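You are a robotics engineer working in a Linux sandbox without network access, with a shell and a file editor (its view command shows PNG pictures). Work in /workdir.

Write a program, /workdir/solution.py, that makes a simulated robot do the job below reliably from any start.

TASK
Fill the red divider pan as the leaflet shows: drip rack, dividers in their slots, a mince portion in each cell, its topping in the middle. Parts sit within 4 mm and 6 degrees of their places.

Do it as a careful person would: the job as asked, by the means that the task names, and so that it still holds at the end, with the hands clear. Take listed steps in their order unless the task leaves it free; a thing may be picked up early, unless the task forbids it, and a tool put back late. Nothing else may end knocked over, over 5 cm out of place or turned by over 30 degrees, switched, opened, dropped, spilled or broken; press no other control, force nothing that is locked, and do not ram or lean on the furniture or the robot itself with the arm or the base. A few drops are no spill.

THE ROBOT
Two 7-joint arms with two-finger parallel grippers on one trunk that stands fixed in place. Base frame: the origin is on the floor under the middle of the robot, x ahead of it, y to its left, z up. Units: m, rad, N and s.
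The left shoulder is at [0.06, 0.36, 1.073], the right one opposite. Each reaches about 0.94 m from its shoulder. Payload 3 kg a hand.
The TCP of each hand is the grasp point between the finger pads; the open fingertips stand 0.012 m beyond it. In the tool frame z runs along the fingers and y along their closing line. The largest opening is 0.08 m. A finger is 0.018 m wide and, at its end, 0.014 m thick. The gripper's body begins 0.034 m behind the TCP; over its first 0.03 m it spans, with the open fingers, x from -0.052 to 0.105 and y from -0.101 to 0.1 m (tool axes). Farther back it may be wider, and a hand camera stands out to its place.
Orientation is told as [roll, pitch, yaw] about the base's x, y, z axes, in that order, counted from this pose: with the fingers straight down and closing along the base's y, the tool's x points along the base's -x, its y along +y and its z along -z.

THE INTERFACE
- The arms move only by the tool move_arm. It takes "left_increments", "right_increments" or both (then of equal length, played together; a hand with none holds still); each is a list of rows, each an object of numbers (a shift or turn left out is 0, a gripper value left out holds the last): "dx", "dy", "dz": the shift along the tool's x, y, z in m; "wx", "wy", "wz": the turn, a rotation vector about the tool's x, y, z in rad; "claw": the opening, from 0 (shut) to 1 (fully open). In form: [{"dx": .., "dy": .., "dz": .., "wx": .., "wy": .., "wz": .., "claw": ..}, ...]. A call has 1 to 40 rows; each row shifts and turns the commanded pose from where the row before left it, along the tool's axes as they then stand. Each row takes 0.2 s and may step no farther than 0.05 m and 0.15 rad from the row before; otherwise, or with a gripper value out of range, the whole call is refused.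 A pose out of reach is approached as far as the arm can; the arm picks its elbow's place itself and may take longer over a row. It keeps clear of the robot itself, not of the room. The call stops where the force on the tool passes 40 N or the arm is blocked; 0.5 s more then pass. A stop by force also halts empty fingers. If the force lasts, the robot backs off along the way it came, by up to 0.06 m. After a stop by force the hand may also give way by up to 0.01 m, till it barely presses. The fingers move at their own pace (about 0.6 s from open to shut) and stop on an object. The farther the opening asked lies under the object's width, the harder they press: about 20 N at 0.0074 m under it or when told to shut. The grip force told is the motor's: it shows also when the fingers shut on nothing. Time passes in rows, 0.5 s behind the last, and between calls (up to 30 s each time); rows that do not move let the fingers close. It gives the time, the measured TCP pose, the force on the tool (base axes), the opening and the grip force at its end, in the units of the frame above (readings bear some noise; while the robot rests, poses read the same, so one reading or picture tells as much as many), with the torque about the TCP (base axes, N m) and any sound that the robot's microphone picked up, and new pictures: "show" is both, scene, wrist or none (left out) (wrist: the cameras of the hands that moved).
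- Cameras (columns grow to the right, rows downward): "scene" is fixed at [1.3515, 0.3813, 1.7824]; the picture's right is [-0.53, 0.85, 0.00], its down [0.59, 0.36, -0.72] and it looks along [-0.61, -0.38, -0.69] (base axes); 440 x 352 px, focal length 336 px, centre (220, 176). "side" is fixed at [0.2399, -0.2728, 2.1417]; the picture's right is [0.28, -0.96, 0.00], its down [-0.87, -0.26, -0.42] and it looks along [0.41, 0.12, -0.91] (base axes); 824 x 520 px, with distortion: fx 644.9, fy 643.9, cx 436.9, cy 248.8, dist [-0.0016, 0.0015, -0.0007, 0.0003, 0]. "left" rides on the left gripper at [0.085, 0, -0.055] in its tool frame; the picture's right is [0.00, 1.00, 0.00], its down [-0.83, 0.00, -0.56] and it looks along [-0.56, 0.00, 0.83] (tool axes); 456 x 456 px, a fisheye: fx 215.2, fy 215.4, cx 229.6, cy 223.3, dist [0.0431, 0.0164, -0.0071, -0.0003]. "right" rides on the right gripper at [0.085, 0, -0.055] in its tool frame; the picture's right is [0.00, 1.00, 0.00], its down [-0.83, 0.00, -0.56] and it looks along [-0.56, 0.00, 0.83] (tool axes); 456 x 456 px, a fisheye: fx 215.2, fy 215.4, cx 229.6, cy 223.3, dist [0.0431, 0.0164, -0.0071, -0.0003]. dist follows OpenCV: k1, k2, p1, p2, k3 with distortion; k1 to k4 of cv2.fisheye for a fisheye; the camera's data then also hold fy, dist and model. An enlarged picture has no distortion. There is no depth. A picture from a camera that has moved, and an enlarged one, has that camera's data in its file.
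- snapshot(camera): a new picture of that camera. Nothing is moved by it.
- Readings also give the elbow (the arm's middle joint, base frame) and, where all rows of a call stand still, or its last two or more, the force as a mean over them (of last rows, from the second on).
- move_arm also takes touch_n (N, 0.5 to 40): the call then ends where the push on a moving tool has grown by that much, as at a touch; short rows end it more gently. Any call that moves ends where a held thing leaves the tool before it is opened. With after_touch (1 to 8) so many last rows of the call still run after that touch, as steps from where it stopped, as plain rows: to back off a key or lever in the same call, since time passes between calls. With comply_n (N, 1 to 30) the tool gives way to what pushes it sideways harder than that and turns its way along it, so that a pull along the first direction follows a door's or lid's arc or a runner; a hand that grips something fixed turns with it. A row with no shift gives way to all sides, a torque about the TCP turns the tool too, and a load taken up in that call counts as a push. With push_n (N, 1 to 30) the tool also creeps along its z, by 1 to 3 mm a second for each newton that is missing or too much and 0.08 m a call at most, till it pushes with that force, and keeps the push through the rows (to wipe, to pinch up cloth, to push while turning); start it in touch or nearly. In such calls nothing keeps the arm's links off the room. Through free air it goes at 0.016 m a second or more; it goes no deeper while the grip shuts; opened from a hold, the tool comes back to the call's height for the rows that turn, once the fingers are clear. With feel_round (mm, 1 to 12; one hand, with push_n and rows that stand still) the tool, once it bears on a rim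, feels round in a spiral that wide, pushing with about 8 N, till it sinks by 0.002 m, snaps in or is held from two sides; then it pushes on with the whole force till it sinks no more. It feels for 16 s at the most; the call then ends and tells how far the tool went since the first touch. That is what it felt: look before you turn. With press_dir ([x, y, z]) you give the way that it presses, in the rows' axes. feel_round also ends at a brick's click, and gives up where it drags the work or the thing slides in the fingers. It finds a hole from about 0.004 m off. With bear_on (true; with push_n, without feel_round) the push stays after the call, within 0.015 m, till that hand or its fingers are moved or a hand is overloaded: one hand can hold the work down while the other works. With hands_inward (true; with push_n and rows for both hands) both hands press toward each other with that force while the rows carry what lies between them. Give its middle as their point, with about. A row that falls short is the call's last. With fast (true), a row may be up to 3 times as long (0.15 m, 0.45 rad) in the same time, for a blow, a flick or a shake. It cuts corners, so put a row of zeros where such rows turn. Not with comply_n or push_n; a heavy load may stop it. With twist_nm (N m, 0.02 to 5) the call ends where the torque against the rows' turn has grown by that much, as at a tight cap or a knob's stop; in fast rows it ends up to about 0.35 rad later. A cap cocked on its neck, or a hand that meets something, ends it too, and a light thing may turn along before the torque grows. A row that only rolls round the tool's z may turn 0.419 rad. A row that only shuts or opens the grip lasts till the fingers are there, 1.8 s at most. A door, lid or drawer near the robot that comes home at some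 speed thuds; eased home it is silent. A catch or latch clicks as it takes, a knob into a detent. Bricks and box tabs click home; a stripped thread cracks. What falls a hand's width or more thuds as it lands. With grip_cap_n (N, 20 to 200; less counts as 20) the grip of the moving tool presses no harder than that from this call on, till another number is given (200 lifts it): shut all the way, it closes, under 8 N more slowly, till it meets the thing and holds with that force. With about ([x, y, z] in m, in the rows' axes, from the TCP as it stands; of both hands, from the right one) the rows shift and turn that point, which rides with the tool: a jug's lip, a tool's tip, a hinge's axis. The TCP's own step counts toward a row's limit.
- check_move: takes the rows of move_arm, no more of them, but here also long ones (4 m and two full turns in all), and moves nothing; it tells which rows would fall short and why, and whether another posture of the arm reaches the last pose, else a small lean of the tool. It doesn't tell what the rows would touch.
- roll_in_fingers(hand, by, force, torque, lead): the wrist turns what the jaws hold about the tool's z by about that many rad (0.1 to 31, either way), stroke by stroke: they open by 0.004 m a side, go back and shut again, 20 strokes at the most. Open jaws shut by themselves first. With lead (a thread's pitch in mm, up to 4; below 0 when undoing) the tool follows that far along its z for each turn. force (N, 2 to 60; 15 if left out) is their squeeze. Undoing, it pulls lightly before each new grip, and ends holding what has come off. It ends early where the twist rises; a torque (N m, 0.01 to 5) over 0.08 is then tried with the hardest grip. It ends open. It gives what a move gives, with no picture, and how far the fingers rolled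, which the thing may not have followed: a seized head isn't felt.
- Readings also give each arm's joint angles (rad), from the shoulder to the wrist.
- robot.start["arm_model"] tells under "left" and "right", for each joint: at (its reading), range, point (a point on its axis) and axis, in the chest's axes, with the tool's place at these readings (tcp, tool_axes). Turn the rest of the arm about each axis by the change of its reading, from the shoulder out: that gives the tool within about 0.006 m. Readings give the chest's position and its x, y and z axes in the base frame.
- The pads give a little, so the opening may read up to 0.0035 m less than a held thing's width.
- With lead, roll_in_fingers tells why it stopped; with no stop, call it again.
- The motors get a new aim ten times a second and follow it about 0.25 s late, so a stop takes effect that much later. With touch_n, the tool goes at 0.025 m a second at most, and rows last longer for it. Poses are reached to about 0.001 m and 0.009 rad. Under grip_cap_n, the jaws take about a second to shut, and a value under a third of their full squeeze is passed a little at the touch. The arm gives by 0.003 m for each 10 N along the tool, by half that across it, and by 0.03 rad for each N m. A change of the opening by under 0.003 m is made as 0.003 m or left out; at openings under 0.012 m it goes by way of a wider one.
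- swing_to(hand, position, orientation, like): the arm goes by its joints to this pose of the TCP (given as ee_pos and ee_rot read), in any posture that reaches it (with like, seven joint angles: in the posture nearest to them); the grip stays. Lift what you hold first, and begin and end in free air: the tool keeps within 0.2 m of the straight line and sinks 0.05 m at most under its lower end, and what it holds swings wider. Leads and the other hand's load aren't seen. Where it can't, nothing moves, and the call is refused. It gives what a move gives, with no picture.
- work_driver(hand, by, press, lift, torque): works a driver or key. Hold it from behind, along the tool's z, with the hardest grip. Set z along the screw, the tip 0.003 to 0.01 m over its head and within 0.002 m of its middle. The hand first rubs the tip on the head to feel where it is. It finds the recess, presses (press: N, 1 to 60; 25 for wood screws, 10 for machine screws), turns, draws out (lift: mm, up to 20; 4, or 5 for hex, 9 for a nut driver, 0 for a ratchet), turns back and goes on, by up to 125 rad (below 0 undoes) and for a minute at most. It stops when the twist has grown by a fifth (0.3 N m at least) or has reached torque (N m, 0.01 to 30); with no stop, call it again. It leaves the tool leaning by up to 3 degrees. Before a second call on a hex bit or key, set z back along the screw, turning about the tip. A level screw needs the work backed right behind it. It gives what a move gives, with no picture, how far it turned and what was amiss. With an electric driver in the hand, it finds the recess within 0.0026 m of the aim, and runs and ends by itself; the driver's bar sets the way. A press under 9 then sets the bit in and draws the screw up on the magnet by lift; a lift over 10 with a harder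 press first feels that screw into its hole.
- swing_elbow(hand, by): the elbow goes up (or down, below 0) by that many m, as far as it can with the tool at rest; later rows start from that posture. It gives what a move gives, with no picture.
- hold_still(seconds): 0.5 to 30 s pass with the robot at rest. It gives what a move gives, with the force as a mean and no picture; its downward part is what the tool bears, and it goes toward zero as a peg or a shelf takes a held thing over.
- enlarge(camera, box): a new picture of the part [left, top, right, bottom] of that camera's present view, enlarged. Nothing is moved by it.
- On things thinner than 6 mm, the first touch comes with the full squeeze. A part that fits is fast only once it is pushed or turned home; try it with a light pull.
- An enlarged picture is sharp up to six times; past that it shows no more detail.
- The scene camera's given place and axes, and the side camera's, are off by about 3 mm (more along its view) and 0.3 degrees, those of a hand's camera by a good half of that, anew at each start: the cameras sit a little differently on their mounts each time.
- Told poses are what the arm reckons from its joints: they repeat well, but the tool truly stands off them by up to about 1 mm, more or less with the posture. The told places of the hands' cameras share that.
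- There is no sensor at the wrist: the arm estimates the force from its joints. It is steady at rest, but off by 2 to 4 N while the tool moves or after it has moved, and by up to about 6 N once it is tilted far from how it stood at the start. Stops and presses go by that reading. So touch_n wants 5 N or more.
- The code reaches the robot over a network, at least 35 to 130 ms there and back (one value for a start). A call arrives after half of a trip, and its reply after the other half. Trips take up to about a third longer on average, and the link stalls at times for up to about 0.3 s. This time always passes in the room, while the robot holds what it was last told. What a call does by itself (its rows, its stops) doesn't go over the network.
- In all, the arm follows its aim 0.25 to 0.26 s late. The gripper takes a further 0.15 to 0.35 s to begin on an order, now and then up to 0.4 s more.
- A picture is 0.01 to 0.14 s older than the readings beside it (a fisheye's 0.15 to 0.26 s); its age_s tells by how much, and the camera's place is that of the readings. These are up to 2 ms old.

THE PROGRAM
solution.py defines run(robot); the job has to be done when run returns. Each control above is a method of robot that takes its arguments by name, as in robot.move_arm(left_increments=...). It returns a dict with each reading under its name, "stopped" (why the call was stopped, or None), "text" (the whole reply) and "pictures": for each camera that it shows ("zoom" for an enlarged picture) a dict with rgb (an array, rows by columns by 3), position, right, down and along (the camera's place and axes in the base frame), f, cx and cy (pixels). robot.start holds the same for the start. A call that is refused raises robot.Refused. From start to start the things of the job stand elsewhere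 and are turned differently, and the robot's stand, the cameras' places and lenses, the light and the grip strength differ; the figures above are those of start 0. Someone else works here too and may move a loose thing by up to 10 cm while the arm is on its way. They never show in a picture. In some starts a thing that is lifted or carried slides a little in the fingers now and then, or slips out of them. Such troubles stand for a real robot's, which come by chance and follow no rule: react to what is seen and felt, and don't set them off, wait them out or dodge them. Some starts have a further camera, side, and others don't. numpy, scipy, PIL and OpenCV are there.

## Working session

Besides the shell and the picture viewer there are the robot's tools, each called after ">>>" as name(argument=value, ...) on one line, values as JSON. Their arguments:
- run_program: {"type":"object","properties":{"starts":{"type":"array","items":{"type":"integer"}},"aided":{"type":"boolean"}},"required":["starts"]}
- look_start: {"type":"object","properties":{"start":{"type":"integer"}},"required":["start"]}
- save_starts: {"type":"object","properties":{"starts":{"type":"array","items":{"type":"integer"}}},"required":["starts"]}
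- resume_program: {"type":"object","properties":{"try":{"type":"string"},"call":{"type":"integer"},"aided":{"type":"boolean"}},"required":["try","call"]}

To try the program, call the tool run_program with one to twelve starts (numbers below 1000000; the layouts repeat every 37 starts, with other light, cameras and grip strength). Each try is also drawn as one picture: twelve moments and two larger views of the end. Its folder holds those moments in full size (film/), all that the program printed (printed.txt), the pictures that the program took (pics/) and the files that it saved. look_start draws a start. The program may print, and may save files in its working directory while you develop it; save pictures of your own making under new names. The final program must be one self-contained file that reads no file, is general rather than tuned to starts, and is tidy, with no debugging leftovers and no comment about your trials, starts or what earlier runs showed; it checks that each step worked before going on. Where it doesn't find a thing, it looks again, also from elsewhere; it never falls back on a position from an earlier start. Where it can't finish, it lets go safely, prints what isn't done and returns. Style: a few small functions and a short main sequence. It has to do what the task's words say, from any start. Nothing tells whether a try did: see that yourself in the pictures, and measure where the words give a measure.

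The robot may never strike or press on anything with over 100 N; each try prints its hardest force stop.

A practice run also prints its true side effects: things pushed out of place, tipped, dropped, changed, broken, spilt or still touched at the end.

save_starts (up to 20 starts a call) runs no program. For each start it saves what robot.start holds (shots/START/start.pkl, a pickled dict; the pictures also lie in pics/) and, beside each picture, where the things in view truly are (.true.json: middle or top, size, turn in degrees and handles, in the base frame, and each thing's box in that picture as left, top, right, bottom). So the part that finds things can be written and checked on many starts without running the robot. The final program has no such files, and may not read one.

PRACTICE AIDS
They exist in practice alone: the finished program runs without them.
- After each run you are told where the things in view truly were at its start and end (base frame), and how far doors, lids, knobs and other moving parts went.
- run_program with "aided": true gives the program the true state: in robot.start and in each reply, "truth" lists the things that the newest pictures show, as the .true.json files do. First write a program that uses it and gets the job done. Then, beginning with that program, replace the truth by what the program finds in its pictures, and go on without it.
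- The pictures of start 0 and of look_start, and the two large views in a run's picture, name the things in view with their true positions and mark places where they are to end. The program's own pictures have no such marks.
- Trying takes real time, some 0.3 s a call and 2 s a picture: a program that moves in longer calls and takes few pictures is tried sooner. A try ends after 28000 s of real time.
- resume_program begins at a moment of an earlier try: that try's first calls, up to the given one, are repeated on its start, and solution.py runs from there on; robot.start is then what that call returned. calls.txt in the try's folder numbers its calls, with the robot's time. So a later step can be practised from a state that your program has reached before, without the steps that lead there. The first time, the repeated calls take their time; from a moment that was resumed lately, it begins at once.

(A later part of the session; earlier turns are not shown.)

```bash
cd /workdir; cat src/e_job.py
```

```text
# ---------------------------------------------------------------- keeping track of things

Step = namedtuple("Step", "kind along height")  # where a part belongs, along the pan and above its underside
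STEPS = ([Step("rack", 0.0, 0.004)] + [Step("divider", along, 0.0125) for along in SLOTS]
         + [Step("mince", along, 0.013) for along in CELLS]
         + [Step(kind, along, 0.0548) for kind, along in zip(TOPPINGS, CELLS)])
SEEN = 0.42  # how well an outline has to fit for the thing to count as seen
SLACK = {  # how far a thing may be off where it is expected: when loose, in the hand and in the pan
    "rack": ((8, 8, 5, 3, 3, 4), (2, 1, 3, 2, 2, 1), (3, 3, 3, 2, 2, 2)),
    "divider": ((1.5, 3, 1, 0.3, 0.3, 2), None, (1.5, 1, 3, 0.3, 2, 1.5)),
    "mince": ((4, 4, 3, 5, 5, 3), (2, 0.7, 4, 2, 3, 2), (4, 3, 1, 1, 1, 3)),
    **{name: ((4, 4, 3, 5, 5, 0.1), (1.5, 0.5, 2, 1, 3, 0.1), (4, 4, 1, 2, 2, 0.1)) for name in TOPPINGS},
}
LOOSE, HELD, PLACED = range(3)


def nearest(views, pose):
    return sorted(views, key=lambda view: norm(view.eye - pose[:3, 3]))[:2]


class Kitchen:
    """What is known of the things on the counter, and the ways to look for them."""

    def __init__(self, robot):
        self.arms = [Arm(robot, "left", 1), Arm(robot, "right", -1)]
        self.busy = self.arms[0]
        self.board = self.pan = None
        self.loose, self.placed = [], {}

    def others(self, thing=None):
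        return [other for other in (self.pan, *self.loose, *self.placed.values()) if other not in (None, thing)]

    def relief(self, without=None):
        return Relief(self.board, self.others(without))

    def missing(self, kind):
        return sum(step.kind == kind for step in STEPS) - sum(thing.kind == kind for thing in self.others())

    def place(self, step):
        return self.pan.pose @ frame(0, step.along, step.height)

    def offset(self, step):
        """How a placed part is shifted and turned from its place."""
        place, thing = self.place(step), self.placed[step]
        *_, roll, pitch, yaw = unframe(inv(place) @ thing.pose)
        shift = (thing.middle() - Thing(step.kind, place).middle()) @ place[:3, :3]
        return np.r_[shift, roll, pitch, 0 if step.kind in TOPPINGS else wrapped(yaw, np.pi)]

    def sits(self, step, share=1.0):
        """Whether a part lies within that share of the 4 mm and 6 degrees that are allowed."""
        return step in self.placed and max(norm(self.offset(step)[:2]) / 0.004, abs(self.offset(step)[2]) / 0.006,
                                           norm(self.offset(step)[3:]) / np.radians(6)) < share

    def park(self, arm):
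        home = frame(0.42, 0.4 * arm.side, 1.2)
        if apart(arm.pose, home) > 0.02:
            arm.move(raised(arm.pose, max(BOARD + 0.17 - arm.pose[2, 3], 0)), home)

    def travel(self, arm, pose, height=0.15, **options):
        """Go up, across and down to the pose, with the other arm out of the way."""
        self.park(self.arms[arm is self.arms[0]])
        self.busy = arm
        near = apart(pose, arm.pose) < 0.03 and abs(arm.twist(pose) - arm.twist(arm.pose)) < 0.3
        above = [] if near else [raised(end, max(BOARD + height - end[2, 3], 0)) for end in (arm.pose, pose)]
        return arm.move(*above, pose, **options)

    def look_down(self, place, height, ways=8, holder=None):
        """A picture from as nearly that high above the place as an arm gets, turned in one of so many ways."""
        options = []
        for arm, way in product([holder] if holder else self.arms, range(ways)):
            wanted = place @ frame(z=height, yaw=2 * np.pi * way / ways) @ frame(pitch=0.3) @ inv(CAMERA)
            pose = arm.within_reach(wanted)
            cost = apart(pose, wanted) + 0.03 * (arm is not self.busy) + (abs(arm.twist(pose)) > 2.4)
            options.append((cost + 0.012 * abs(arm.twist(pose) - arm.twist(arm.pose)), arm, pose))
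        _, arm, pose = min(options, key=lambda option: option[0])
        self.travel(arm, pose, max(height - 0.08, 0.15), gap=None if holder else 0.08)
        return arm.look()

    def fit(self, thing, pose, views, slack, reach, outlines=OUTLINES):
        others = self.others(thing)
        alike = [other for other in others if other.kind == thing.kind == "mince" and outlines is OUTLINES]
        return fit(outlines[thing.kind], pose, views, slack, reach, others, alike)

    def measure(self, thing, views, reach=0.005):
        """Set a loose thing's pose right by the pictures; how well it then fits them."""
        pose, quality = self.fit(thing, thing.pose, views, SLACK[thing.kind][LOOSE], reach)
        fits = [(quality, quality, pose)]
        if thing.kind in FOOD:
            ways = rests(thing.kind, thing.pose, self.board)
            fits = fits if pose[2, 3] > min(way[2, 3] for way in ways) - 0.003 else []
            for way in ways:
                slack = (8, 8, 0.7, 0.5, 0.5, 8) if way[2, 2] > 0.999 else (8, 8, 2, 3, 3, 8)
                pose, quality = self.fit(thing, way, views, slack, reach)
                fits.append((quality + 0.08, quality, pose))
        _, quality, thing.pose = max(fits, key=lambda result: result[0])
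        return quality

    def search(self, kind, views):
        """Add to the loose things those of this kind that are missing and show in the pictures."""
        rated, count = [], self.missing(kind)
        for likeness, pose in spot(kind, views, self.board[:2, 3], BOARD_HALF + 0.13)[:2 * count + 4]:
            thing = Thing(kind, pose)
            if not any(other.holds(thing.middle()) for other in self.others() if other.kind != "rack"):
                quality = self.measure(thing, nearest(views, pose), 0.008)
                astray = abs(apply(inv(self.board), thing.middle()[None])[0, :2]) - BOARD_HALF - 0.03
                rated.append((likeness * quality - norm(astray.clip(0)), quality, thing))
        found = []
        for rating, quality, thing in sorted(rated, key=lambda entry: -entry[0]):
            if rating > 0.06 and quality > SEEN and not any(other.holds(thing.middle()) for other in found):
                found.append(thing)
        self.loose += found[:count]

    def fit_pan(self, pose, views, reach, held=()):
        """The pan's pose by its rim and the dividers in it, and how well it fits."""
        slots = [SLOT_LINES[step.along] for step in self.placed if step.kind == "divider"]
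        inside = [thing for thing in self.placed.values() if thing.kind != "divider"]
        slack = (reach / MM, reach / MM, 1, 0.2, 0.2, reach / MM / 2)
        return fit(slots + OUTLINES["pan"], pose, views, slack, reach, [*inside, *held])

    def locate_pan(self, views):
        """Find the pan, where it was or elsewhere. True if it is seen."""
        pose, quality = self.fit_pan(self.pan.pose, views, 0.006) if self.pan else (None, 0)
        if quality < 0.55:
            fits = [fit(OUTLINES["pan"], guess, nearest(views, guess), (8, 8, 1, 0.2, 0.2, 4))
                    for _, guess in spot("pan", views, self.board[:2, 3], BOARD_HALF + 0.08)[:3]]
            pose, quality = max(fits + [(pose, quality)], key=lambda result: result[1])
        if quality > SEEN:
            self.set_pan(pose)
        return quality > SEEN

    def set_pan(self, pose):
        """Note the pan's pose; what lies in it moves along."""
        x, y, *_, yaw = unframe(pose)
        before = unframe(self.pan.pose)[5] if self.pan else 0
        pose = frame(x, y, BOARD, yaw=before + wrapped(yaw - before, np.pi))
        for thing in self.placed.values():
            thing.pose = pose @ inv(self.pan.pose) @ thing.pose
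        self.pan = Thing("pan", pose)

    def find_board(self):
        """True once the board shows in the hands' pictures, taken from other places if need be."""
        views = [arm.view() for arm in self.arms]
        for x in (0.55, 0.7, None):
            found = spot("board", views, (0.65, 0.1), (0.35, 0.7))
            if found and found[0][0] > 0.3:
                self.board = found[0][1]
                return True
            views += [self.look_down(frame(x, y, BOARD), 0.36) for y in (0.4, -0.2) if x]
        return False

    def survey(self, aside=0.0):
        """Look over the whole board and note where the pan and all parts that aren't yet in it are."""
        places = sorted((0.32, 0.11, -0.11, -0.32), key=lambda y: -y * self.busy.side)
        views = [self.look_down(self.board @ frame(aside, y + aside), 0.3) for y in places]
        for _, pose in spot("board", views, self.board[:2, 3], BOARD_HALF + 0.1)[:1]:
            x, y, *_, yaw = unframe(fit(OUTLINES["board"], pose, views, (10, 10, 1, 0.2, 0.2, 2))[0])
            self.board = frame(x, y, BOARD, yaw=yaw)
        self.loose = []
        if not self.locate_pan(views):
            return
        for x, y in HOLDERS:
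            divider = Thing("divider", self.board @ frame(x, y, yaw=np.pi / 2))
            if self.missing("divider") and self.measure(divider, nearest(views, divider.pose), 0.003) > SEEN:
                self.loose.append(divider)
        for kind in ("rack", "mince", "green pepper", "orange pepper", "egg", "onion"):
            if self.missing(kind):
                self.search(kind, views)

    def inspect(self, step):
        """Look into the pan and note whether this part is at its place, and how it lies."""
        aside = -np.copysign(0.06, step.along) if step.kind == "divider" else 0
        views = [self.look_down(self.pan.pose @ frame(0, step.along + aside), 0.19, ways=2)]
        self.placed.pop(step, None)
        if self.locate_pan(views):
            thing = Thing(step.kind, self.place(step))
            shifts = (0, -0.006, 0.006) if step.kind in FOOD else (0,)
            fits = [self.fit(thing, thing.pose @ frame(x), views, SLACK[step.kind][PLACED],
                             0.008 if step.kind in FOOD else 0.004, IN_PAN) for x in shifts]
            thing.pose, quality = max(fits, key=lambda result: result[1])
            TRACE.append(quality)
            if quality > (0.6 if step.kind == "mince" else SEEN):
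                self.placed[step] = thing


# ---------------------------------------------------------------- the job

class Cook(Kitchen):
    """Takes the parts and puts them into the pan."""

    def goal(self, step):
        """Where a part is to be let go. Mince has to pass the rack's handles; a topping follows its mince half way."""
        x, y = 0, step.along
        if step.kind == "mince":
            y = np.clip(y, *self.offset(STEPS[0])[1] + np.array([-0.0803, 0.0803]))
        if step.kind in TOPPINGS:
            x, y = (x, y) + self.offset(Step("mince", y, 0.013))[:2] / 2
        return self.pan.pose @ frame(x, y, step.height)

    def slide(self, thing, motion):
        """Draw a thing along with the shut fingertips on its top."""
        arm, pose = way_to_slide(self.arms, thing, motion, self.relief(thing)) or (None, None)
        if arm and self.travel(arm, raised(pose, 0.005), gap=0):
            arm.draw(motion)

    def loosen(self, thing):
        """Slide a thing that is hemmed in or too far off to where it can be gripped. True if it is seen there."""
        if self.measure(thing, [self.look_down(frame(*thing.pose[:3, 3]), 0.19)]) < SEEN:
            return False
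        motion = best_shift(self.arms, thing, self.relief(thing))
        self.slide(thing, motion)
        self.loose.remove(thing)
        self.search(thing.kind, [self.look_down(motion @ frame(*thing.pose[:3, 3]), 0.24)])
        return not self.missing(thing.kind)

    def centre(self, step):
        """Slide a portion that lies in its cell to the middle of it."""
        x, y, *_, yaw = self.offset(step)
        place = self.place(step)
        self.slide(self.placed[step], place @ inv(place @ frame(x, y, yaw=yaw)))

    def approach(self, thing, goal):
        """Bring the open hand over the thing till a close look bears out where it is. Gives arm, hold and grip."""
        for _ in range(4):
            relief = self.relief(thing)
            costs, poses, gaps = ways_to_take(self.arms, thing.kind, thing.pose, relief)
            costs += ways_to_put(self.arms, thing.kind, goal, relief)[0].min(2, keepdims=True)
            side, hold, turn = np.unravel_index(costs.argmin(), costs.shape)
            arm, grip, before = self.arms[side], poses[hold, turn], thing.pose
            if costs.min() > NO_WAY or not self.travel(arm, raised(grip, 0.045), gap=gaps[hold, turn]):
                break
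            if self.measure(thing, [arm.look()]) < SEEN:
                break
            change = unframe(inv(before) @ thing.pose)
            if norm(change[:3]) < 0.007 and norm(change[3:]) < 0.15:
                return arm, holds(thing.kind)[hold], thing.pose @ inv(before) @ grip
        return None, None, None

    def take(self, thing, goal):
        """Grip the thing and lift it a little. Gives the arm and its hold, or None."""
        arm, hold, grip = self.approach(thing, goal)
        if arm is None:
            return None
        kind, gap, up = thing.kind, arm.gap, frame(*thing.pose[:3, 2] * 0.02) @ grip
        arm.move(raised(up, arm.pose[2, 3] - up[2, 3]), up)
        if arm.settle(grip, 6):
            arm.pinch(kind)
            if arm.has(kind) and arm.gap < GRIPS[kind].width + 0.004:
                if any(not arm.has(kind) or arm.move(up) for _ in range(3)) and arm.has(kind):
                    return arm, hold
        arm.let_go(gap)
        return None

    def put(self, arm, thing, hold, step, stopover=None):
        """Carry the thing to its place, or to the stopover, and let it go there. False if it is lost on the way."""
        kind, into_pan = thing.kind, stopover is None

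        def release():
            costs, poses = ways_to_put([arm], kind, self.goal(step) if into_pan else stopover, relief, hold[None])
            return poses[0, costs.argmin()]

        def shift(x, y):
            return self.pan.pose @ frame(x, y) @ inv(self.pan.pose)

        inward = -np.copysign(0.004, step.along) if into_pan and abs(step.along) > 0.07 else 0
        dodges = [0, 0.0015, -0.0015, 0.003]
        for attempt in range(7):
            relief = self.relief(thing)
            aim = release()
            detours = [shift(x, 0) for x in ((0, 0.115, -0.115) if into_pan and not attempt else (0,))]
            if arm.move(*carriage(arm, kind, hold, shift(0, inward) @ aim, relief, detours)) and arm.has(kind):
                view = arm.look()
                hold = self.measure_held(arm, thing, hold, view)
                steady = not into_pan or self.check_pan(arm, thing, view, may_search=attempt < 4)
                if steady and norm((release() - aim)[:2, 3]) < 0.005:
                    aim = shift(0, dodges.pop(0)) @ release()
                    if self.lower(arm, kind, hold, aim, shift(0, inward)) or not dodges:
                        break
            if not arm.has(kind):
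                break
        held = arm.has(kind)
        arm.let_go(GRIPS[kind].width + 0.008)
        return held

    def lower(self, arm, kind, hold, aim, inward):
        """Come down beside the aim, clear of the rack's handle, then go over to it. False if it doesn't get there."""
        beside = inward @ aim
        arm.move(raised(beside, arm.pose[2, 3] - beside[2, 3]))
        clear = max(BOARD + 0.065 - (aim @ inv(hold))[2, 3], 0) if kind == "mince" else 0.002
        way = [raised(beside, clear), raised(aim, clear), aim] if apart(aim, beside) > MM else [aim]
        return all(arm.settle(pose, 6 if kind in FOOD else 9) and arm.has(kind) for pose in way)

    def measure_held(self, arm, thing, hold, view):
        """The hold as the picture shows it, since things slide in the fingers."""
        thing.pose, slack = arm.pose @ inv(hold), SLACK[thing.kind][HELD]
        if slack:
            pose, quality = self.fit(thing, thing.pose, [view], slack, 0.004)
            TRACE.append(quality)
            thing.pose = pose if quality > SEEN else thing.pose
        return inv(thing.pose) @ arm.pose

    def check_pan(self, arm, thing, view, may_search):
        """True if the pan is about where it was; else it is looked for from higher up."""
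        pose, quality = self.fit_pan(self.pan.pose, [view], 0.003, [thing])
        TRACE.append(quality)
        if quality > SEEN and apart(pose, self.pan.pose) < 0.004:
            self.set_pan(pose)
        elif may_search:
            self.locate_pan([self.look_down(self.pan.pose, 0.3, holder=arm)])
            return False
        return True

    def fetch(self, step):
        """Bring the handiest part of this kind to its place, or one move nearer to it. False if that goes wrong."""
        goal = self.goal(step)
        routes = [(*route(self.arms, step.kind, thing.pose, goal, self.relief(thing)), thing)
                  for thing in self.loose if thing.kind == step.kind]
        if not routes:
            return False
        cost, stopover, thing = min(routes, key=lambda option: option[0] + 20 * apart(option[2].pose, goal))
        if cost > NO_WAY:
            return step.kind in FOOD and self.loosen(thing)
        taken = self.take(thing, goal if stopover is None else stopover)
        if not taken:
            return False
        if self.put(taken[0], thing, taken[1], step, stopover) and stopover is not None:
            thing.pose = stopover
            return True
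        self.loose.remove(thing)
        self.inspect(step)
        return step in self.placed

    def fill(self, step):
        """See a part into its place, with new looks and new tries if it is moved, lost or lands badly."""
        corrections = 0
        for attempt in range(10):
            if step in self.placed:
                if self.sits(step, 0.6 + 0.15 * corrections) or corrections == 3:
                    break
                corrections += 1
                if step.kind == "mince":
                    self.centre(step)
                    self.inspect(step)
                    continue
                self.loose.append(self.placed.pop(step))
            if not self.fetch(step):
                self.survey((0, 0.03, -0.03)[attempt % 3])
                if self.missing(step.kind):
                    self.inspect(step)
        return step in self.placed


def run(robot):
    cook = Cook(robot)
    try:
        for aside in (0, -0.04, 0.04) if cook.find_board() else ():
            cook.survey(aside)
            if cook.pan and not any(cook.missing(step.kind) for step in STEPS):
                break
        if cook.pan and all(cook.fill(step) for step in STEPS):
            for step in STEPS[-len(TOPPINGS):-1]:
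                cook.inspect(step)
                if not cook.sits(step, 0.9):
                    cook.fill(step)
    except robot.Refused as refusal:
        print("A move was refused:", refusal)
    for arm in cook.arms:
        cook.park(arm)
    for step in STEPS:
        if not cook.sits(step):
            print(f"Not done: the {step.kind} at {step.along / MM:+.0f} mm along the pan isn't at its place")
```

```bash
cd /workdir; cat dev/spy.py; cat dev/vt.py; cat dev/logs.py; cat dev/build.sh; ls runs | tail -30
```

```text
import pickle, time
LOG = []; KITCHEN = []; LAST = {}
def note(*a):
    t = max(arm.reading['time_s'] for arm in KITCHEN[0].arms)
    print(f'{t:.0f}', *[np.round(x, 2).tolist() if isinstance(x, (np.ndarray, float, np.floating)) else x for x in a], file=open('notes.txt', 'a'))
def things_of(r):
    t = r.get('truth') or []
    return t['things'] if isinstance(t, dict) else t
def versus(thing):
    k = KITCHEN[0]; c = [t for T in LAST.values() for t in T if NAMES.get(t['name']) == thing.kind]
    if not c: return ''
    mid = apply(thing.pose, np.array([[0, 0, HEIGHT.get(thing.kind, .011) / 2]]))[0]
    t = min(c, key=lambda t: norm(t['centre'] - mid)); x = unframe(thing.pose)
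    yaw = 0 if thing.kind in TOPPINGS else np.degrees(wrapped(x[5] - unframe(true_pose(t, k.board))[5], np.pi))
    return f"err{((mid - t['centre']) / MM).round(1).tolist()} tilt {np.degrees(norm(x[3:5])):.0f}/{t['tilt']} yaw {yaw:.1f}"
def spy(cls, name):
    def deco(f):
        old = getattr(cls, name)
        setattr(cls, name, lambda self, *a, **k: f(old, self, *a, **k))
    return deco
@spy(Kitchen, '__init__')
def _(old, self, robot): old(self, robot); KITCHEN.append(self)
@spy(Arm, 'view')
def _(old, self):
    v = old(self); k = KITCHEN[0]; T = things_of(self.reading); f = __import__('sys')._getframe(2); chain = []
    while f and len(chain) < 12: chain.append(f.f_code.co_name); f = f.f_back
    label = next((c for c in chain if c in ('survey', 'inspect', 'approach', 'put', 'find_board', 'check_pan', 'fetch')), chain[0])
    if label != 'survey': LAST.clear()
    LAST[len(LOG) % 4] = T; p = v.lens; TRACE.clear()
    LOG.append(dict(label=label, kind=getattr(k, 'now', None), pic=dict(p, rgb=cv2.imencode('.png', p['rgb'])[1]), truth=T, arm=self.name, pose=self.pose, gap=self.gap,
                    shift=self.pose[:3, :3].T @ (v.eye - p['position']), things=[(t.kind, t.pose) for t in k.others()], board=k.board, placed={tuple(s): t.pose for s, t in k.placed.items()}, t=self.reading['time_s']))
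    pickle.dump(LOG[-1], open('log.pks', 'ab')); LOG[-1] = None
    return v
@spy(Arm, 'send')
def _(old, self, rows, **o):
    r = old(self, rows, **o)
    if not r: note('STOP', str(self.reading['stopped']).split('hand):')[-1][:34], self.pose[:3, 3] * 1000, self.gap * 1000, self.squeeze)
    if not r: print(self.reading['time_s'], rows[0], o, self.reading['stopped'], file=open('stops.txt', 'a'))
    if self.reading.get('sound'): note('SOUND', self.reading['sound'])
    return r
@spy(Arm, 'pinch')
def _(old, self, kind): old(self, kind); note('pinch', self.name, self.gap * 1000, self.squeeze, 'lean', np.degrees(unframe(self.pose)[3:]).round())
@spy(Kitchen, 'survey')
def _(old, self, *a):
    old(self, *a); note('SURVEY', len(LOG) - 1, 'missing', [s.kind for s in STEPS if self.missing(s.kind)])
    for t in self.others():
        v = versus(t)
        if t not in self.placed.values() and v and (norm(eval(v[3:v.index(']') + 1])) > 3.5 or abs(eval(v.split()[-3].replace('/', '-'))) > 5): note('  ', t.kind, v)
@spy(Kitchen, 'measure')
def _(old, self, thing, views, *a):
    q = old(self, thing, views, *a)
    if not a: note('pre', len(LOG) - 1, thing.kind, q, versus(thing))
    return q
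def lastq(): return round(TRACE[-1], 2) if TRACE and np.isscalar(TRACE[-1]) else None
@spy(Cook, 'measure_held')
def _(old, self, arm, thing, hold, view):
    h = old(self, arm, thing, hold, view); d = unframe(hold @ inv(h)); note('held', len(LOG) - 1, lastq(), (d[:3] / MM).round(1), np.degrees(d[3:]).round(), versus(thing)); return h
@spy(Cook, 'check_pan')
def _(old, self, *a, **k):
    b = self.pan.pose; r = old(self, *a, **k)
    note('pan' if r and apart(b, self.pan.pose) < .0025 else 'PAN', r, lastq(), (self.pan.pose - b)[:2, 3] / MM, versus(self.pan))
    return r
@spy(Kitchen, 'inspect')
def _(old, self, s):
    old(self, s); q = lastq()
    c = [t for T in LAST.values() for t in T]; tr = ''
    pan = [t for t in c if NAMES.get(t['name']) == 'pan']; mine = [t for t in c if NAMES.get(t['name']) == s.kind]
    if pan and mine:
        P = max(true_pose(pan[0], self.board) @ turns('mince'), key=lambda P: np.trace(P.T @ self.pan.pose)) @ frame(0, s.along, s.height + HEIGHT.get(s.kind, .011) / 2)
        t = min(mine, key=lambda t: norm(t['centre'] - P[:3, 3])); tr = f"true {(apply(inv(P), np.array([t['centre']]))[0] / MM).round(1).tolist()} {t['tilt']} {wrapped(t['yaw'] - pan[0]['yaw'], 90) * (s.kind not in TOPPINGS):.0f}"
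    note('PUT' if self.sits(s, .6) else 'BAD', len(LOG) - 1, s.kind, round(s.along * 1000), q, *([(self.offset(s)[:3] / MM).round(1), np.degrees(self.offset(s)[3:]).round()] if s in self.placed else ['unseen']), tr)
@spy(Cook, 'fill')
def _(old, self, step): self.now = step.kind; return old(self, step)
@spy(Cook, 'slide')
def _(old, self, thing, motion): note('SLIDE', thing.kind, (motion @ thing.pose - thing.pose)[:2, 3] / MM); old(self, thing, motion)
@spy(Cook, 'lower')
def _(old, self, arm, kind, hold, aim, inward):
    r = old(self, arm, kind, hold, aim, inward)
    if not r: note('BLOCKED', kind, (arm.pose - aim)[:3, 3] / MM)
    return r
@spy(Cook, 'put')
def _(old, self, arm, thing, hold, step, stopover=None):
    r = old(self, arm, thing, hold, step, stopover)
    if not r or stopover is not None: note('LOST' if not r else 'RELAY', thing.kind)
    return r
plain_run = run
def run(robot):
    try: plain_run(robot)
    finally: note('cpu', time.process_time(), __import__('resource').getrusage(0).ru_maxrss // 1000)
import sys,time; sys.path.insert(0,'/workdir/dev')
import numpy as np
np.set_printoptions(precision=2,suppress=True,linewidth=200)
from logs import *
for f in ('src/a_geom.py','src/b_arm.py','src/c_vision.py','src/d_plan.py','src/e_job.py','dev/aidlib.py'): exec(open('/workdir/'+f).read())
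RUNS=['011_start0','011_start1','011_start3']+['012_start%d'%s for s in (2,4,7,9,12,14,15,17,21,27,31,36)]
def mkview(e,shift=None):
    v=View(e['pic'],e['pose'],e['gap'])
    if shift is not None: v.eye=v.eye+e['pose'][:3,:3]@shift
    return v
def truths(e): return [Thing(NAMES[t['name']],true_pose(t,e['board'])) for t in e['truth'] if t['name'] in NAMES]
def draw(view,n=1,sc=3,pad=25,size=None,text='',gamma=.75):
    tr=[t for t in TRACE if t[0] is view][-n:]
    if not tr: return np.zeros((50,50,3),np.uint8)
    uv=np.vstack([view.project(t[1]) for t in tr]); lo=np.maximum(uv.min(0)-pad,0).astype(int); hi=np.minimum(uv.max(0)+pad,455).astype(int)
    if size:
        c=(lo+hi)//2; h=max(hi-lo)//2; lo=np.maximum(c-h,0); hi=np.minimum(c+h,455); sc=size/max(hi-lo)
    im=cv2.resize(view.lens['rgb'][lo[1]:hi[1],lo[0]:hi[0]],None,fx=sc,fy=sc,interpolation=cv2.INTER_CUBIC); im=(255*(im/255.)**gamma).astype(np.uint8)
    for t in tr:
        a=(view.project(t[1])+.5-lo)*sc; b=(view.project(t[1]+t[2]*t[3][:,None])+.5-lo)*sc
        for p,q,c in zip(a,b,t[4]):
            cv2.circle(im,tuple(np.int32(p)),1,(0,255,255) if c>.3 else (0,90,255) if c>.08 else (255,0,255),-1)
            if c>.08: cv2.line(im,tuple(np.int32(p)),tuple(np.int32(q)),(255,255,255),1)
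    return tag(im,text)
def err(P,Q,kind):
    o=unframe(inv(Q)@P); o[5]=0 if kind in TOPPINGS else wrapped(o[5],np.pi)
    c=np.array([[0,0,HEIGHT.get(kind,.011)/2]])
    return np.r_[(apply(inv(Q)@P,c)-c)[0]/MM,np.degrees(o[3:])]
import common
def startview(s,arm):
    st=common.start(s); P=frame(*st[arm+'_ee_pos']); P[:3,:3]=Rotation.from_euler('xyz',st[arm+'_ee_rot']).as_matrix()
    return View(st['pictures'][arm],P,st[arm+'_finger_gap'])
def calib(v):
    keep=v.fingers; v.fingers=v.fingers[4:]
    P,q=fit(FINGERS,v.hand,[v],(2,2,2,.01,.01,.01),.003); v.fingers=keep
    return -(inv(v.hand)@P)[:3,3],q
def load(r):
    L=log(r); sh={}
    if 'shift' in L[0]: return L
    for arm in ('left','right'):
        vs=[startview(int(r[9:]),arm)]+[mkview(e) for e in L if e['arm']==arm and e['label']=='survey'][:2]
        sh[arm]=np.median([calib(v)[0] for v in vs],0)
    for e in L: e['shift']=sh[e['arm']]
    return L
def V(e): return mkview(e,e['shift'])
def nearest(e,kind,P=None):
    c=[t for t in truths(e) if t.kind==kind]
    return min(c,key=lambda t:0 if P is None else norm(t.pose[:3,3]-P[:3,3])) if c else None
import pickle,glob,cv2,numpy as np
def log(run):
    f=glob.glob(f'/workdir/runs/{run}/log.pk?')[0]
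    if f.endswith('l'): L=pickle.load(open(f,'rb'))
    else:
        L=[]; h=open(f,'rb')
        while h.peek(1): L.append(pickle.load(h))
    for e in L:
        e['pic']['rgb']=cv2.imdecode(e['pic']['rgb'],1)
    return L
def sheet(ims,cols,out='/workdir/out/a.png',sc=1):
    ims=[cv2.resize(np.ascontiguousarray(i),None,fx=sc,fy=sc,interpolation=cv2.INTER_CUBIC if sc>1 else cv2.INTER_AREA) for i in ims]
    h,w=max(i.shape[0] for i in ims),max(i.shape[1] for i in ims)
    ims=[np.pad(i,((0,h-i.shape[0]),(0,w-i.shape[1]),(0,0))) for i in ims]
    while len(ims)%cols: ims.append(np.zeros_like(ims[0]))
    cv2.imwrite(out,np.vstack([np.hstack(ims[i:i+cols]) for i in range(0,len(ims),cols)])[:,:,::-1])
def tag(im,t):
    im=im.copy(); cv2.putText(im,t,(3,14),0,.45,(255,255,0),1); return im
if __name__=='__main__':
    import sys
    L=log(sys.argv[1])
    if len(sys.argv)==2: print(' '.join(f"{i}:{e['label']}-{(e['kind'] or '')[:3]}" for i,e in enumerate(L)))
    else: sheet([tag(L[int(i)]['pic']['rgb'][30:380],f"{i} {L[int(i)]['label']} {L[int(i)]['kind']}") for i in sys.argv[2:]],4)
#!/bin/bash
cd /workdir
if [ "$1" = dev ]; then cat src/a_geom.py src/c_vision.py src/b_arm.py src/d_plan.py src/e_job.py dev/aidlib.py dev/spy.py > solution.py
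else cat src/a_geom.py src/c_vision.py src/b_arm.py src/d_plan.py src/e_job.py | grep -v TRACE > solution.py; fi
python -c "import solution" && rm -rf __pycache__
012_start12
012_start14
012_start15
012_start17
012_start2
012_start21
012_start27
012_start31
012_start36
012_start4
012_start7
012_start9
013_start12
014_start0
014_start5
015_start0
016_start3
017_start21
018_start38
018_start39
018_start40
018_start41
018_start44
018_start46
018_start51
018_start52
018_start53
018_start54
018_start58
018_start68
```

```bash
cd /workdir; for s in 40 53; do echo == $s; cut -c1-170 runs/018_start$s/notes.txt | grep -v "^pre\|^pinch" | head -80; done
```

```text
== 40
36 SURVEY 5 missing ['egg']
36    mince err[-1.3, -4.0, -2.2] tilt 17/20 yaw 0.8
90 SURVEY 9 missing []
90    mince err[2.4, -1.5, 0.9] tilt 14/20 yaw 1.0
117 pre 10 rack 0.81 err[-0.9, -1.4, 0.2] tilt 3/3 yaw -0.3
121 pinch left 7.8 35.8 lean [-3.0, 2.0, -18.0]
132 held 11 0.85 [0.3, 0.2, -0.8] [-0.0, -0.0, -0.0] err[-0.5, -1.1, 0.4] tilt 1/1 yaw -0.2
132 PAN True 0.65 [-3.3, -1.01] err[-0.9, -1.9, 0.0] tilt 0/0 yaw 0.3
135 STOP  the force on the tool changed by  [788.4, 193.0, 1053.4] 7.8 36.0
136 STOP  the force on the tool changed by  [788.0, 192.2, 1052.7] 7.8 36.0
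137 STOP  the force on the tool changed by  [788.3, 192.5, 1051.5] 7.8 36.1
137 BLOCKED rack [-0.27, 0.88, 47.66]
140 held 12 0.83 [3.7, -0.1, 0.5] [0.0, -3.0, 0.0] err[0.2, -1.0, 0.6] tilt 3/3 yaw 0.4
140 pan True 0.69 [-0.62, 0.44] err[-1.5, -1.4, 0.0] tilt 0/0 yaw 0.1
152 PUT 13 rack 0 0.87 [-0.2, 0.9, -0.7] [0.0, 0.0, -0.0] true [-1.0, 1.0, 0.0] 0 0
160 pre 14 divider 0.69 err[-1.0, 0.2, 0.3] tilt 0/0 yaw -0.1
163 pinch left 1.6 36.2 lean [-10.0, 0.0, -90.0]
172 held 15 None [-0.0, 0.0, -0.0] [-0.0, -0.0, 0.0] err[-0.3, 0.3, 0.0] tilt 0/0 yaw -0.4
172 pan True 0.66 [-0.02, -0.53] err[-1.0, -0.6, 0.0] tilt 0/0 yaw -0.1
188 PUT 16 divider 54 0.59 [1.1, -0.2, -1.8] [0.0, -0.0, -0.0] true [0.0, -0.5, 0.0] 0 0
194 pre 17 divider 0.78 err[-0.7, -0.2, 0.5] tilt 0/0 yaw -0.1
198 pinch left 1.6 36.2 lean [-10.0, -0.0, -90.0]
206 held 18 None [0.0, -0.0, 0.0] [-0.0, 0.0, -0.0] err[0.4, 0.1, 0.2] tilt 0/0 yaw -0.1
206 pan True 0.7 [0.3, -0.99] err[-0.9, -1.3, 0.0] tilt 0/0 yaw -0.2
222 PUT 19 divider 0 0.58 [0.8, 0.0, -0.8] [0.0, -0.0, -0.0] true [0.0, -1.0, 0.0] 0 0
229 pre 20 divider 0.8 err[-0.6, -0.8, 0.5] tilt 0/0 yaw -0.3
232 pinch left 1.6 36.2 lean [-10.0, -0.0, -90.0]
240 held 21 None [0.0, -0.0, -0.0] [-0.0, 0.0, -0.0] err[1.4, -0.4, -0.6] tilt 0/0 yaw -0.2
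240 pan True 0.71 [0.63, -0.31] err[-0.1, -1.1, 0.0] tilt 0/0 yaw -0.1
256 PUT 22 divider -54 0.7 [-1.0, -0.2, -0.1] [-0.0, 0.0, -0.0] true [-1.0, -0.5, 0.0] 0 0
278 pre 23 mince 0.91 err[2.2, -0.9, 0.4] tilt 0/0 yaw 0.8
283 pinch right 46.1 3.7 lean [-2.0, -50.0, 178.0]
290 held 24 0.86 [-0.7, 0.3, 1.1] [-0.0, 1.0, 0.0] err[3.0, -1.2, 1.0] tilt 2/0 yaw 1.6
290 pan True 0.79 [2.05, -0.24] err[1.5, -1.2, 0.0] tilt 0/0 yaw 0.3
303 BAD 25 mince 82 0.88 [-2.6, -1.1, 0.6] [-0.0, 0.0, 1.0] true [-3.0, -2.5, 0.0] 0 0
303 SLIDE mince [2.56, 1.11]
327 PUT 26 mince 82 0.91 [0.5, 0.3, 1.6] [-0.0, 0.0, -0.0] true [-1.0, -0.5, 0.0] 0 0
342 pre 27 mince 0.89 err[0.9, -1.0, 0.2] tilt 0/0 yaw -0.3
348 pinch right 45.7 5.6 lean [-33.0, -22.0, 124.0]
355 held 28 0.72 [0.4, 0.1, -0.6] [-0.0, -2.0, 0.0] err[1.6, -0.4, 0.1] tilt 1/0 yaw 0.2
355 pan True 0.78 [0.7, 0.09] err[-0.0, -1.5, 0.0] tilt 0/0 yaw 1.0
365 PUT 29 mince 28 0.86 [-0.2, 1.1, -0.2] [-0.0, 0.0, 1.0] true [-2.0, 0.5, 0.0] 0 1
375 pre 30 mince 0.72 err[1.1, -0.1, -0.1] tilt 18/19 yaw 0.8
380 pinch right 46.2 3.7 lean [13.0, -29.0, -12.0]
390 held 31 0.52 [1.3, 0.8, -0.5] [1.0, -0.0, -2.0] err[2.4, -0.2, -2.0] tilt 1/2 yaw -2.2
390 pan True 0.72 [-0.24, 0.77] err[1.2, -0.6, 0.0] tilt 0/0 yaw 0.1
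405 PUT 32 mince -28 0.86 [1.6, 0.6, -0.4] [0.0, 0.0, 1.0] true [0.0, 0.5, 0.0] 0 2
410 pre 33 mince 0.9 err[2.3, -0.3, 2.2] tilt 20/20 yaw 0.7
410 SLIDE mince [-46.77, -27.0]
446 pre 35 mince 0.81 err[1.5, 0.8, 0.1] tilt 0/0 yaw 1.2
451 pinch right 45.7 6.2 lean [50.0, -3.0, -94.0]
468 held 36 0.83 [0.4, 0.2, 1.6] [-0.0, -1.0, -0.0] err[0.7, -0.7, 1.6] tilt 1/0 yaw 0.7
468 pan True 0.92 [-1.26, -0.43] err[-0.6, -1.3, 0.0] tilt 0/0 yaw 0.3
481 PUT 37 mince -82 0.9 [0.4, 2.0, 0.2] [-0.0, 0.0, -1.0] true [-1.0, 3.5, 0.0] 0 0
497 pre 38 onion 0.85 err[-0.5, -0.9, 0.2] tilt 0/0 yaw 0.0
502 pinch left 38.9 3.4 lean [-21.0, -21.0, -45.0]
511 held 39 0.82 [-0.3, -0.1, -1.6] [-0.0, 7.0, 0.0] err[-0.4, -1.0, -1.9] tilt 7/1 yaw 0.0
511 pan True 0.74 [-0.84, 0.45] err[-0.6, 0.0, 0.0] tilt 0/0 yaw 0.0
525 PUT 40 onion 82 0.58 [0.4, 1.7, -0.5] [0.0, -0.0, 0.0] true [0.0, 0.5, -0.3] 0 0
535 pre 41 green pepper 0.88 err[-1.2, -1.0, 0.6] tilt 0/0 yaw 0.0
540 pinch left 38.9 4.3 lean [-1.0, -10.0, -3.0]
549 held 42 0.85 [0.6, -0.3, 0.8] [0.0, 1.0, 0.0] err[-0.5, 0.5, -0.1] tilt 1/0 yaw 0.0
549 pan True 0.86 [-0.13, 1.13] err[-0.7, -0.2, 0.0] tilt 0/0 yaw -0.2
561 PUT 43 green pepper 28 0.76 [0.5, 1.0, -0.6] [0.0, 0.0, 0.0] true [0.0, 0.5, -0.3] 0 0
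567 pre 44 egg 0.51 err[-0.8, -0.4, -1.1] tilt 22/22 yaw 0.0
572 pinch left 39.2 4.9 lean [0.0, -2.0, -180.0]
580 held 45 0.8 [-0.9, -0.2, 1.3] [1.0, -1.0, 0.0] err[-0.3, -1.1, 0.6] tilt 1/1 yaw 0.0
580 pan True 0.95 [-0.25, 0.66] err[-0.9, -0.8, 0.0] tilt 0/0 yaw -0.1
593 PUT 46 egg -28 0.93 [0.9, 1.2, 1.6] [0.0, 0.0, 0.0] true [0.0, 0.5, -0.3] 0 0
602 pre 47 orange pepper 0.77 err[-0.9, -0.3, 0.3] tilt 0/0 yaw 0.0
606 pinch left 38.9 3.6 lean [-19.0, -5.0, -74.0]
613 held 48 0.82 [0.4, -0.2, 0.6] [-0.0, -0.0, 0.0] err[-0.1, 0.3, 0.1] tilt 0/0 yaw 0.0
613 pan True 0.97 [0.69, -0.22] err[-0.5, -0.6, 0.0] tilt 0/0 yaw -0.2
627 PUT 49 orange pepper -82 0.75 [0.9, 1.3, 0.2] [0.0, 0.0, 0.0] true [0.0, 1.5, -0.3] 0 0
631 PUT 50 onion 82 0.58 [-0.3, 1.4, -0.4] [-0.0, 0.0, 0.0] true [0.0, 0.5, -0.3] 0 0
635 PUT 51 green pepper 28 0.8 [0.5, 0.8, -0.6] [0.0, -0.0, 0.0] true [0.0, 0.5, -0.3] 0 0
639 PUT 52 egg -28 0.93 [0.9, 1.2, 1.6] [0.0, 0.0, 0.0] true [0.0, 0.5, -0.3] 0 0
646 cpu 101.52 224
== 53
23 SURVEY 5 missing []
54 pre 6 rack 0.9 err[0.7, -0.2, -0.3] tilt 0/0 yaw -0.1
58 pinch left 8.0 29.8 lean [0.0, 1.0, -0.0]
65 held 7 0.89 [-1.1, -1.4, 0.5] [-0.0, 0.0, 0.0] err[-1.2, 1.1, 0.3] tilt 1/0 yaw 0.4
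65 pan True 0.74 [-1.76, -0.58] err[-0.4, -0.4, 0.0] tilt 0/0 yaw -0.1
68 STOP  the force on the tool changed by  [480.2, 5.2, 1052.2] 8.0 30.4
69 STOP  the force on the tool changed by  [480.0, 5.0, 1051.6] 8.0 30.3
70 STOP  the force on the tool changed by  [480.1, 4.7, 1051.1] 8.0 30.1
70 BLOCKED rack [0.12, -0.4, 48.79]
73 held 8 0.89 [1.9, -0.1, 0.5] [0.0, -1.0, -0.0] err[-1.1, 1.0, 0.6] tilt 1/2 yaw -0.2
73 pan True 0.72 [0.0, -0.09] err[-0.4, -0.5, 0.0] tilt 0/0 yaw -0.2
76 STOP  the force on the tool changed by  [481.0, 5.5, 1052.4] 8.0 29.8
77 STOP  the force on the tool changed by  [481.6, 5.4, 1051.6] 8.0 29.7
86 PUT 9 rack 0 0.85 [0.8, 1.3, -0.7] [0.0, -0.0, -1.0] true [0.2, 1.0, 0.0] 0 0
92 pre 10 divider 0.81 err[-0.3, 1.8, 0.6] tilt 0/0 yaw 0.2
96 pinch left 1.8 30.2 lean [-0.0, -0.0, -90.0]
102 held 11 None [0.0, -0.0, 0.0] [-0.0, -0.0, 0.0] err[-0.2, 2.3, 0.2] tilt 0/0 yaw 0.2
102 pan True 0.73 [1.39, -0.38] err[0.3, 0.6, 0.0] tilt 0/0 yaw 0.4
113 PUT 12 divider 54 0.51 [-0.5, 0.0, -0.3] [0.0, -0.0, 0.0] true [0.5, 0.1, 0.0] 0 0
119 pre 13 divider 0.66 err[-0.2, 1.5, 0.4] tilt 0/0 yaw 0.0
122 pinch left 1.8 29.9 lean [-0.0, 0.0, -90.0]
129 held 14 None [0.0, 0.0, 0.0] [-0.0, 0.0, 0.0] err[0.2, 1.0, -0.9] tilt 0/0 yaw -0.2
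129 pan True 0.74 [0.58, -0.84] err[0.1, -0.0, 0.0] tilt 0/0 yaw 0.4
140 PUT 15 divider 0 0.48 [0.0, -0.4, -1.3] [0.0, -0.0, -0.0] true [1.0, -0.2, 0.0] 0 0
146 pre 16 divider 0.86 err[-0.1, 1.8, 0.4] tilt 0/0 yaw 0.2
150 pinch left 1.8 30.2 lean [0.0, 0.0, -90.0]
157 held 17 None [0.0, 0.0, 0.0] [0.0, 0.0, -0.0] err[-0.2, 1.8, 0.1] tilt 0/0 yaw -0.4
157 pan True 0.75 [-0.09, -0.89] err[0.1, -0.4, 0.0] tilt 0/0 yaw 0.1
168 PUT 18 divider -54 0.67 [-0.7, -0.2, 0.6] [-0.0, 0.0, -1.0] true [1.4, -0.4, 0.0] 0 0
179 pre 19 mince 0.87 err[-0.0, -0.2, 0.7] tilt 0/0 yaw -0.1
183 STOP  the held thing left the tool; the [614.7, -178.0, 959.1] 43.7 25.8
183 pinch right 43.7 25.8 lean [0.0, 0.0, -3.0]
192 held 20 0.86 [2.7, 1.6, -1.1] [1.0, -2.0, -0.0] err[-1.9, 0.9, -0.1] tilt 2/0 yaw -0.9
192 pan True 0.78 [-1.13, -0.43] err[-1.3, -0.2, 0.0] tilt 0/0 yaw 0.2
203 PUT 21 mince 82 0.71 [1.5, -0.3, 1.9] [-0.0, -0.0, -1.0] true [1.7, -1.8, 0.0] 0 1
212 pre 22 mince 0.85 err[-0.0, -0.5, 0.6] tilt 0/0 yaw 0.5
216 pinch right 46.0 4.5 lean [-0.0, 0.0, 1.0]
224 held 23 0.73 [-0.9, 1.4, 1.1] [1.0, 0.0, -0.0] err[-0.2, -0.7, 1.4] tilt 1/0 yaw 0.4
224 pan True 0.73 [-1.21, 1.4] err[-2.1, 0.4, 0.0] tilt 0/0 yaw 0.2
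234 BAD 24 mince 28 0.71 [-2.6, -1.2, 2.2] [0.0, -0.0, 1.0] true [-2.8, -0.7, 0.0] 0 0
234 SLIDE mince [1.61, -2.38]
253 PUT 25 mince 28 0.74 [-1.0, -0.6, 1.2] [0.0, 0.0, -1.0] true [-0.6, 0.9, 0.0] 0 -1
264 pre 26 mince 0.88 err[0.0, -1.1, 0.6] tilt 0/0 yaw -0.2
269 pinch right 46.0 3.6 lean [-0.0, -0.0, -1.0]
277 held 27 0.78 [-0.5, 0.8, 2.0] [1.0, 0.0, -0.0] err[0.0, -0.8, 2.0] tilt 1/0 yaw -0.4
277 pan True 0.74 [-0.09, 0.4] err[-0.3, 0.6, 0.0] tilt 0/0 yaw 0.2
286 PUT 28 mince -28 0.75 [-2.2, 0.0, 1.7] [0.0, 0.0, 0.0] true [-1.3, 0.4, 0.0] 0 1
291 pre 29 mince 0.89 err[0.3, -0.4, 1.3] tilt 0/0 yaw 0.0
291 SLIDE mince [-15.0, -25.98]
325 pre 31 mince 0.86 err[-0.0, -1.9, 0.9] tilt 0/0 yaw 0.0
330 STOP  the held thing left the tool; the [506.4, -129.7, 959.2] 44.7 1.5
332 pinch right 45.5 5.0 lean [-0.0, 0.0, 15.0]
340 held 32 0.88 [0.5, 0.0, -0.0] [0.0, -0.0, -1.0] err[-0.0, 0.1, 0.6] tilt 0/0 yaw -0.2
340 pan True 0.78 [0.55, 0.8] err[0.6, 0.4, 0.0] tilt 0/0 yaw 0.3
352 BAD 33 mince -82 0.81 [-0.6, 3.1, 2.0] [0.0, -0.0, 1.0] true [0.5, 2.4, 0.0] 0 1
352 SLIDE mince [-2.93, -1.04]
368 PUT 34 mince -82 0.7 [0.2, 0.6, 1.9] [0.0, -0.0, 0.0] true [1.2, 0.3, 0.0] 0 0
382 pre 35 onion 0.68 err[0.2, 1.2, -0.6] tilt 21/21 yaw 0.0
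387 pinch left 38.7 2.4 lean [-0.0, -12.0, 180.0]
400 held 36 0.57 [0.1, 0.1, 0.4] [0.0, -1.0, 0.0] err[1.8, 0.8, -0.8] tilt 1/0 yaw 0.0
400 pan True 0.8 [-0.65, 0.09] err[-0.6, -0.3, 0.0] tilt 0/0 yaw 0.1
413 BAD 37 onion 82 0.51 [0.9, -2.6, -0.6] [0.0, 0.0, 0.0] true [0.5, -2.6, -0.3] 0 -0
417 pre 38 onion 0.66 err[-0.5, 0.3, -2.4] tilt 0/0 yaw 0.0
417 SLIDE onion [-54.0, 0.0]
471 SURVEY 43 missing ['onion']
483 BAD 44 onion 82 0.53 [-2.9, -5.1, -0.3] [0.0, -0.0, 0.0] true [-3.8, -3.9, -0.3] 0 -0
488 pre 45 onion 0.6 err[-0.9, 0.3, -2.1] tilt 0/0 yaw 0.0
488 SLIDE onion [-54.0, 0.0]
541 SURVEY 50 missing ['onion']
554 BAD 51 onion 82 0.63 [-2.3, -6.8, 0.2] [0.0, -0.0, 0.0] true [-1.9, -5.2, -0.3] 0 -0
566 pre 52 onion 0.65 err[-0.0, -1.5, -0.5] tilt 1/0 yaw 0.0
569 STOP  the force on the tool changed by  [661.8, 33.8, 990.0] 56.0 0.0
571 pinch right 39.0 3.2 lean [-0.0, -1.0, 10.0]
575 held 53 0.53 [0.6, -0.3, 2.5] [0.0, -3.0, -0.0] err[0.1, -0.3, 1.0] tilt 3/2 yaw 0.0
575 pan True 0.82 [-0.35, -0.86] err[0.0, -0.9, 0.0] tilt 0/0 yaw 0.1
589 BAD 54 onion 82 0.55 [2.0, -1.8, -0.4] [-0.0, -0.0, 0.0] true [0.8, -0.6, -0.3] 0 -0
600 pre 55 green pepper 0.83 err[-0.6, 0.4, 0.3] tilt 0/0 yaw 0.0
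608 pinch left 37.0 5.7 lean [0.0, -0.0, -75.0]
616 held 56 0.83 [0.6, 0.1, -0.2] [-0.0, 1.0, 0.0] err[0.3, -0.1, -0.5] tilt 1/0 yaw 0.0
616 pan True 0.8 [-0.46, 0.88] err[0.2, 0.8, 0.0] tilt 0/0 yaw 0.2
```

```bash
cd /workdir; tail -22 runs/018_start53/notes.txt | cut -c1-170; grep -h "left the tool" runs/01[2-8]*/stops.txt | cut -c1-330 | head -20
```

```text
589 BAD 54 onion 82 0.55 [2.0, -1.8, -0.4] [-0.0, -0.0, 0.0] true [0.8, -0.6, -0.3] 0 -0
600 pre 55 green pepper 0.83 err[-0.6, 0.4, 0.3] tilt 0/0 yaw 0.0
608 pinch left 37.0 5.7 lean [0.0, -0.0, -75.0]
616 held 56 0.83 [0.6, 0.1, -0.2] [-0.0, 1.0, 0.0] err[0.3, -0.1, -0.5] tilt 1/0 yaw 0.0
616 pan True 0.8 [-0.46, 0.88] err[0.2, 0.8, 0.0] tilt 0/0 yaw 0.2
625 PUT 57 green pepper 28 0.82 [-1.0, -0.7, -0.7] [0.0, 0.0, 0.0] true [-1.7, 0.1, -0.3] 0 -0
634 pre 58 egg 0.75 err[-1.3, -1.2, 0.8] tilt 0/0 yaw 0.0
639 pinch right 39.5 5.0 lean [-0.0, 0.0, -59.0]
645 held 59 0.91 [-0.1, -1.1, 0.1] [0.0, 0.0, 0.0] err[0.1, -1.3, -0.4] tilt 0/0 yaw 0.0
654 PAN False None [-1.48, -0.94] err[-0.7, -0.5, 0.0] tilt 0/0 yaw 0.1
659 held 61 0.89 [-0.8, -0.0, 0.1] [0.0, 0.0, -0.0] err[-0.5, -0.9, 0.6] tilt 1/0 yaw 0.0
659 pan True 0.89 [0.97, -1.0] err[0.2, -1.5, 0.0] tilt 0/0 yaw -0.2
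671 PUT 62 egg -28 0.93 [-0.8, 0.2, 1.2] [-0.0, 0.0, 0.0] true [-1.3, 0.4, -0.3] 0 -0
677 pre 63 orange pepper 0.82 err[0.3, -0.9, 0.6] tilt 0/0 yaw 0.0
681 pinch right 38.5 2.1 lean [-0.0, 0.0, 60.0]
688 held 64 0.84 [0.6, -0.9, -0.3] [-0.0, 0.0, 0.0] err[0.3, -1.2, -0.1] tilt 0/0 yaw 0.0
688 pan True 0.72 [-0.26, -1.38] err[0.4, -1.5, 0.0] tilt 0/0 yaw -0.0
701 PUT 65 orange pepper -82 0.83 [1.1, 0.7, 0.5] [0.0, -0.0, 0.0] true [1.3, 1.3, -0.3] 0 0
706 BAD 66 onion 82 0.56 [1.6, -1.8, -0.6] [-0.0, 0.0, 0.0] true [0.8, -0.6, -0.3] 0 -0
709 PUT 67 green pepper 28 0.8 [-0.9, -0.8, -0.7] [0.0, -0.0, 0.0] true [-1.7, 0.1, -0.3] 0 -0
713 PUT 68 egg -28 0.93 [-0.7, 0.2, 1.1] [-0.0, 0.0, 0.0] true [-1.3, 0.4, -0.3] 0 -0
718 cpu 95.67 226
197.2 {'claw': 0.5599999999999999} {'grip_cap_n': 20} stopped in row 5 (right hand): the held thing left the tool; the commanded pose is now the measured one
456.6 {'claw': 0.4793181818181818} {'grip_cap_n': 20} stopped in row 2 (left hand): the held thing left the tool; the commanded pose is now the measured one
264.2 {'claw': 0.5599999999999999} {'grip_cap_n': 20} stopped in row 4 (right hand): the held thing left the tool; the commanded pose is now the measured one
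183.2 {'claw': 0.5599999999999999} {'grip_cap_n': 20} stopped in row 5 (right hand): the held thing left the tool; the commanded pose is now the measured one
330.0 {'claw': 0.5599999999999999} {'grip_cap_n': 20} stopped in row 5 (right hand): the held thing left the tool; the commanded pose is now the measured one
```

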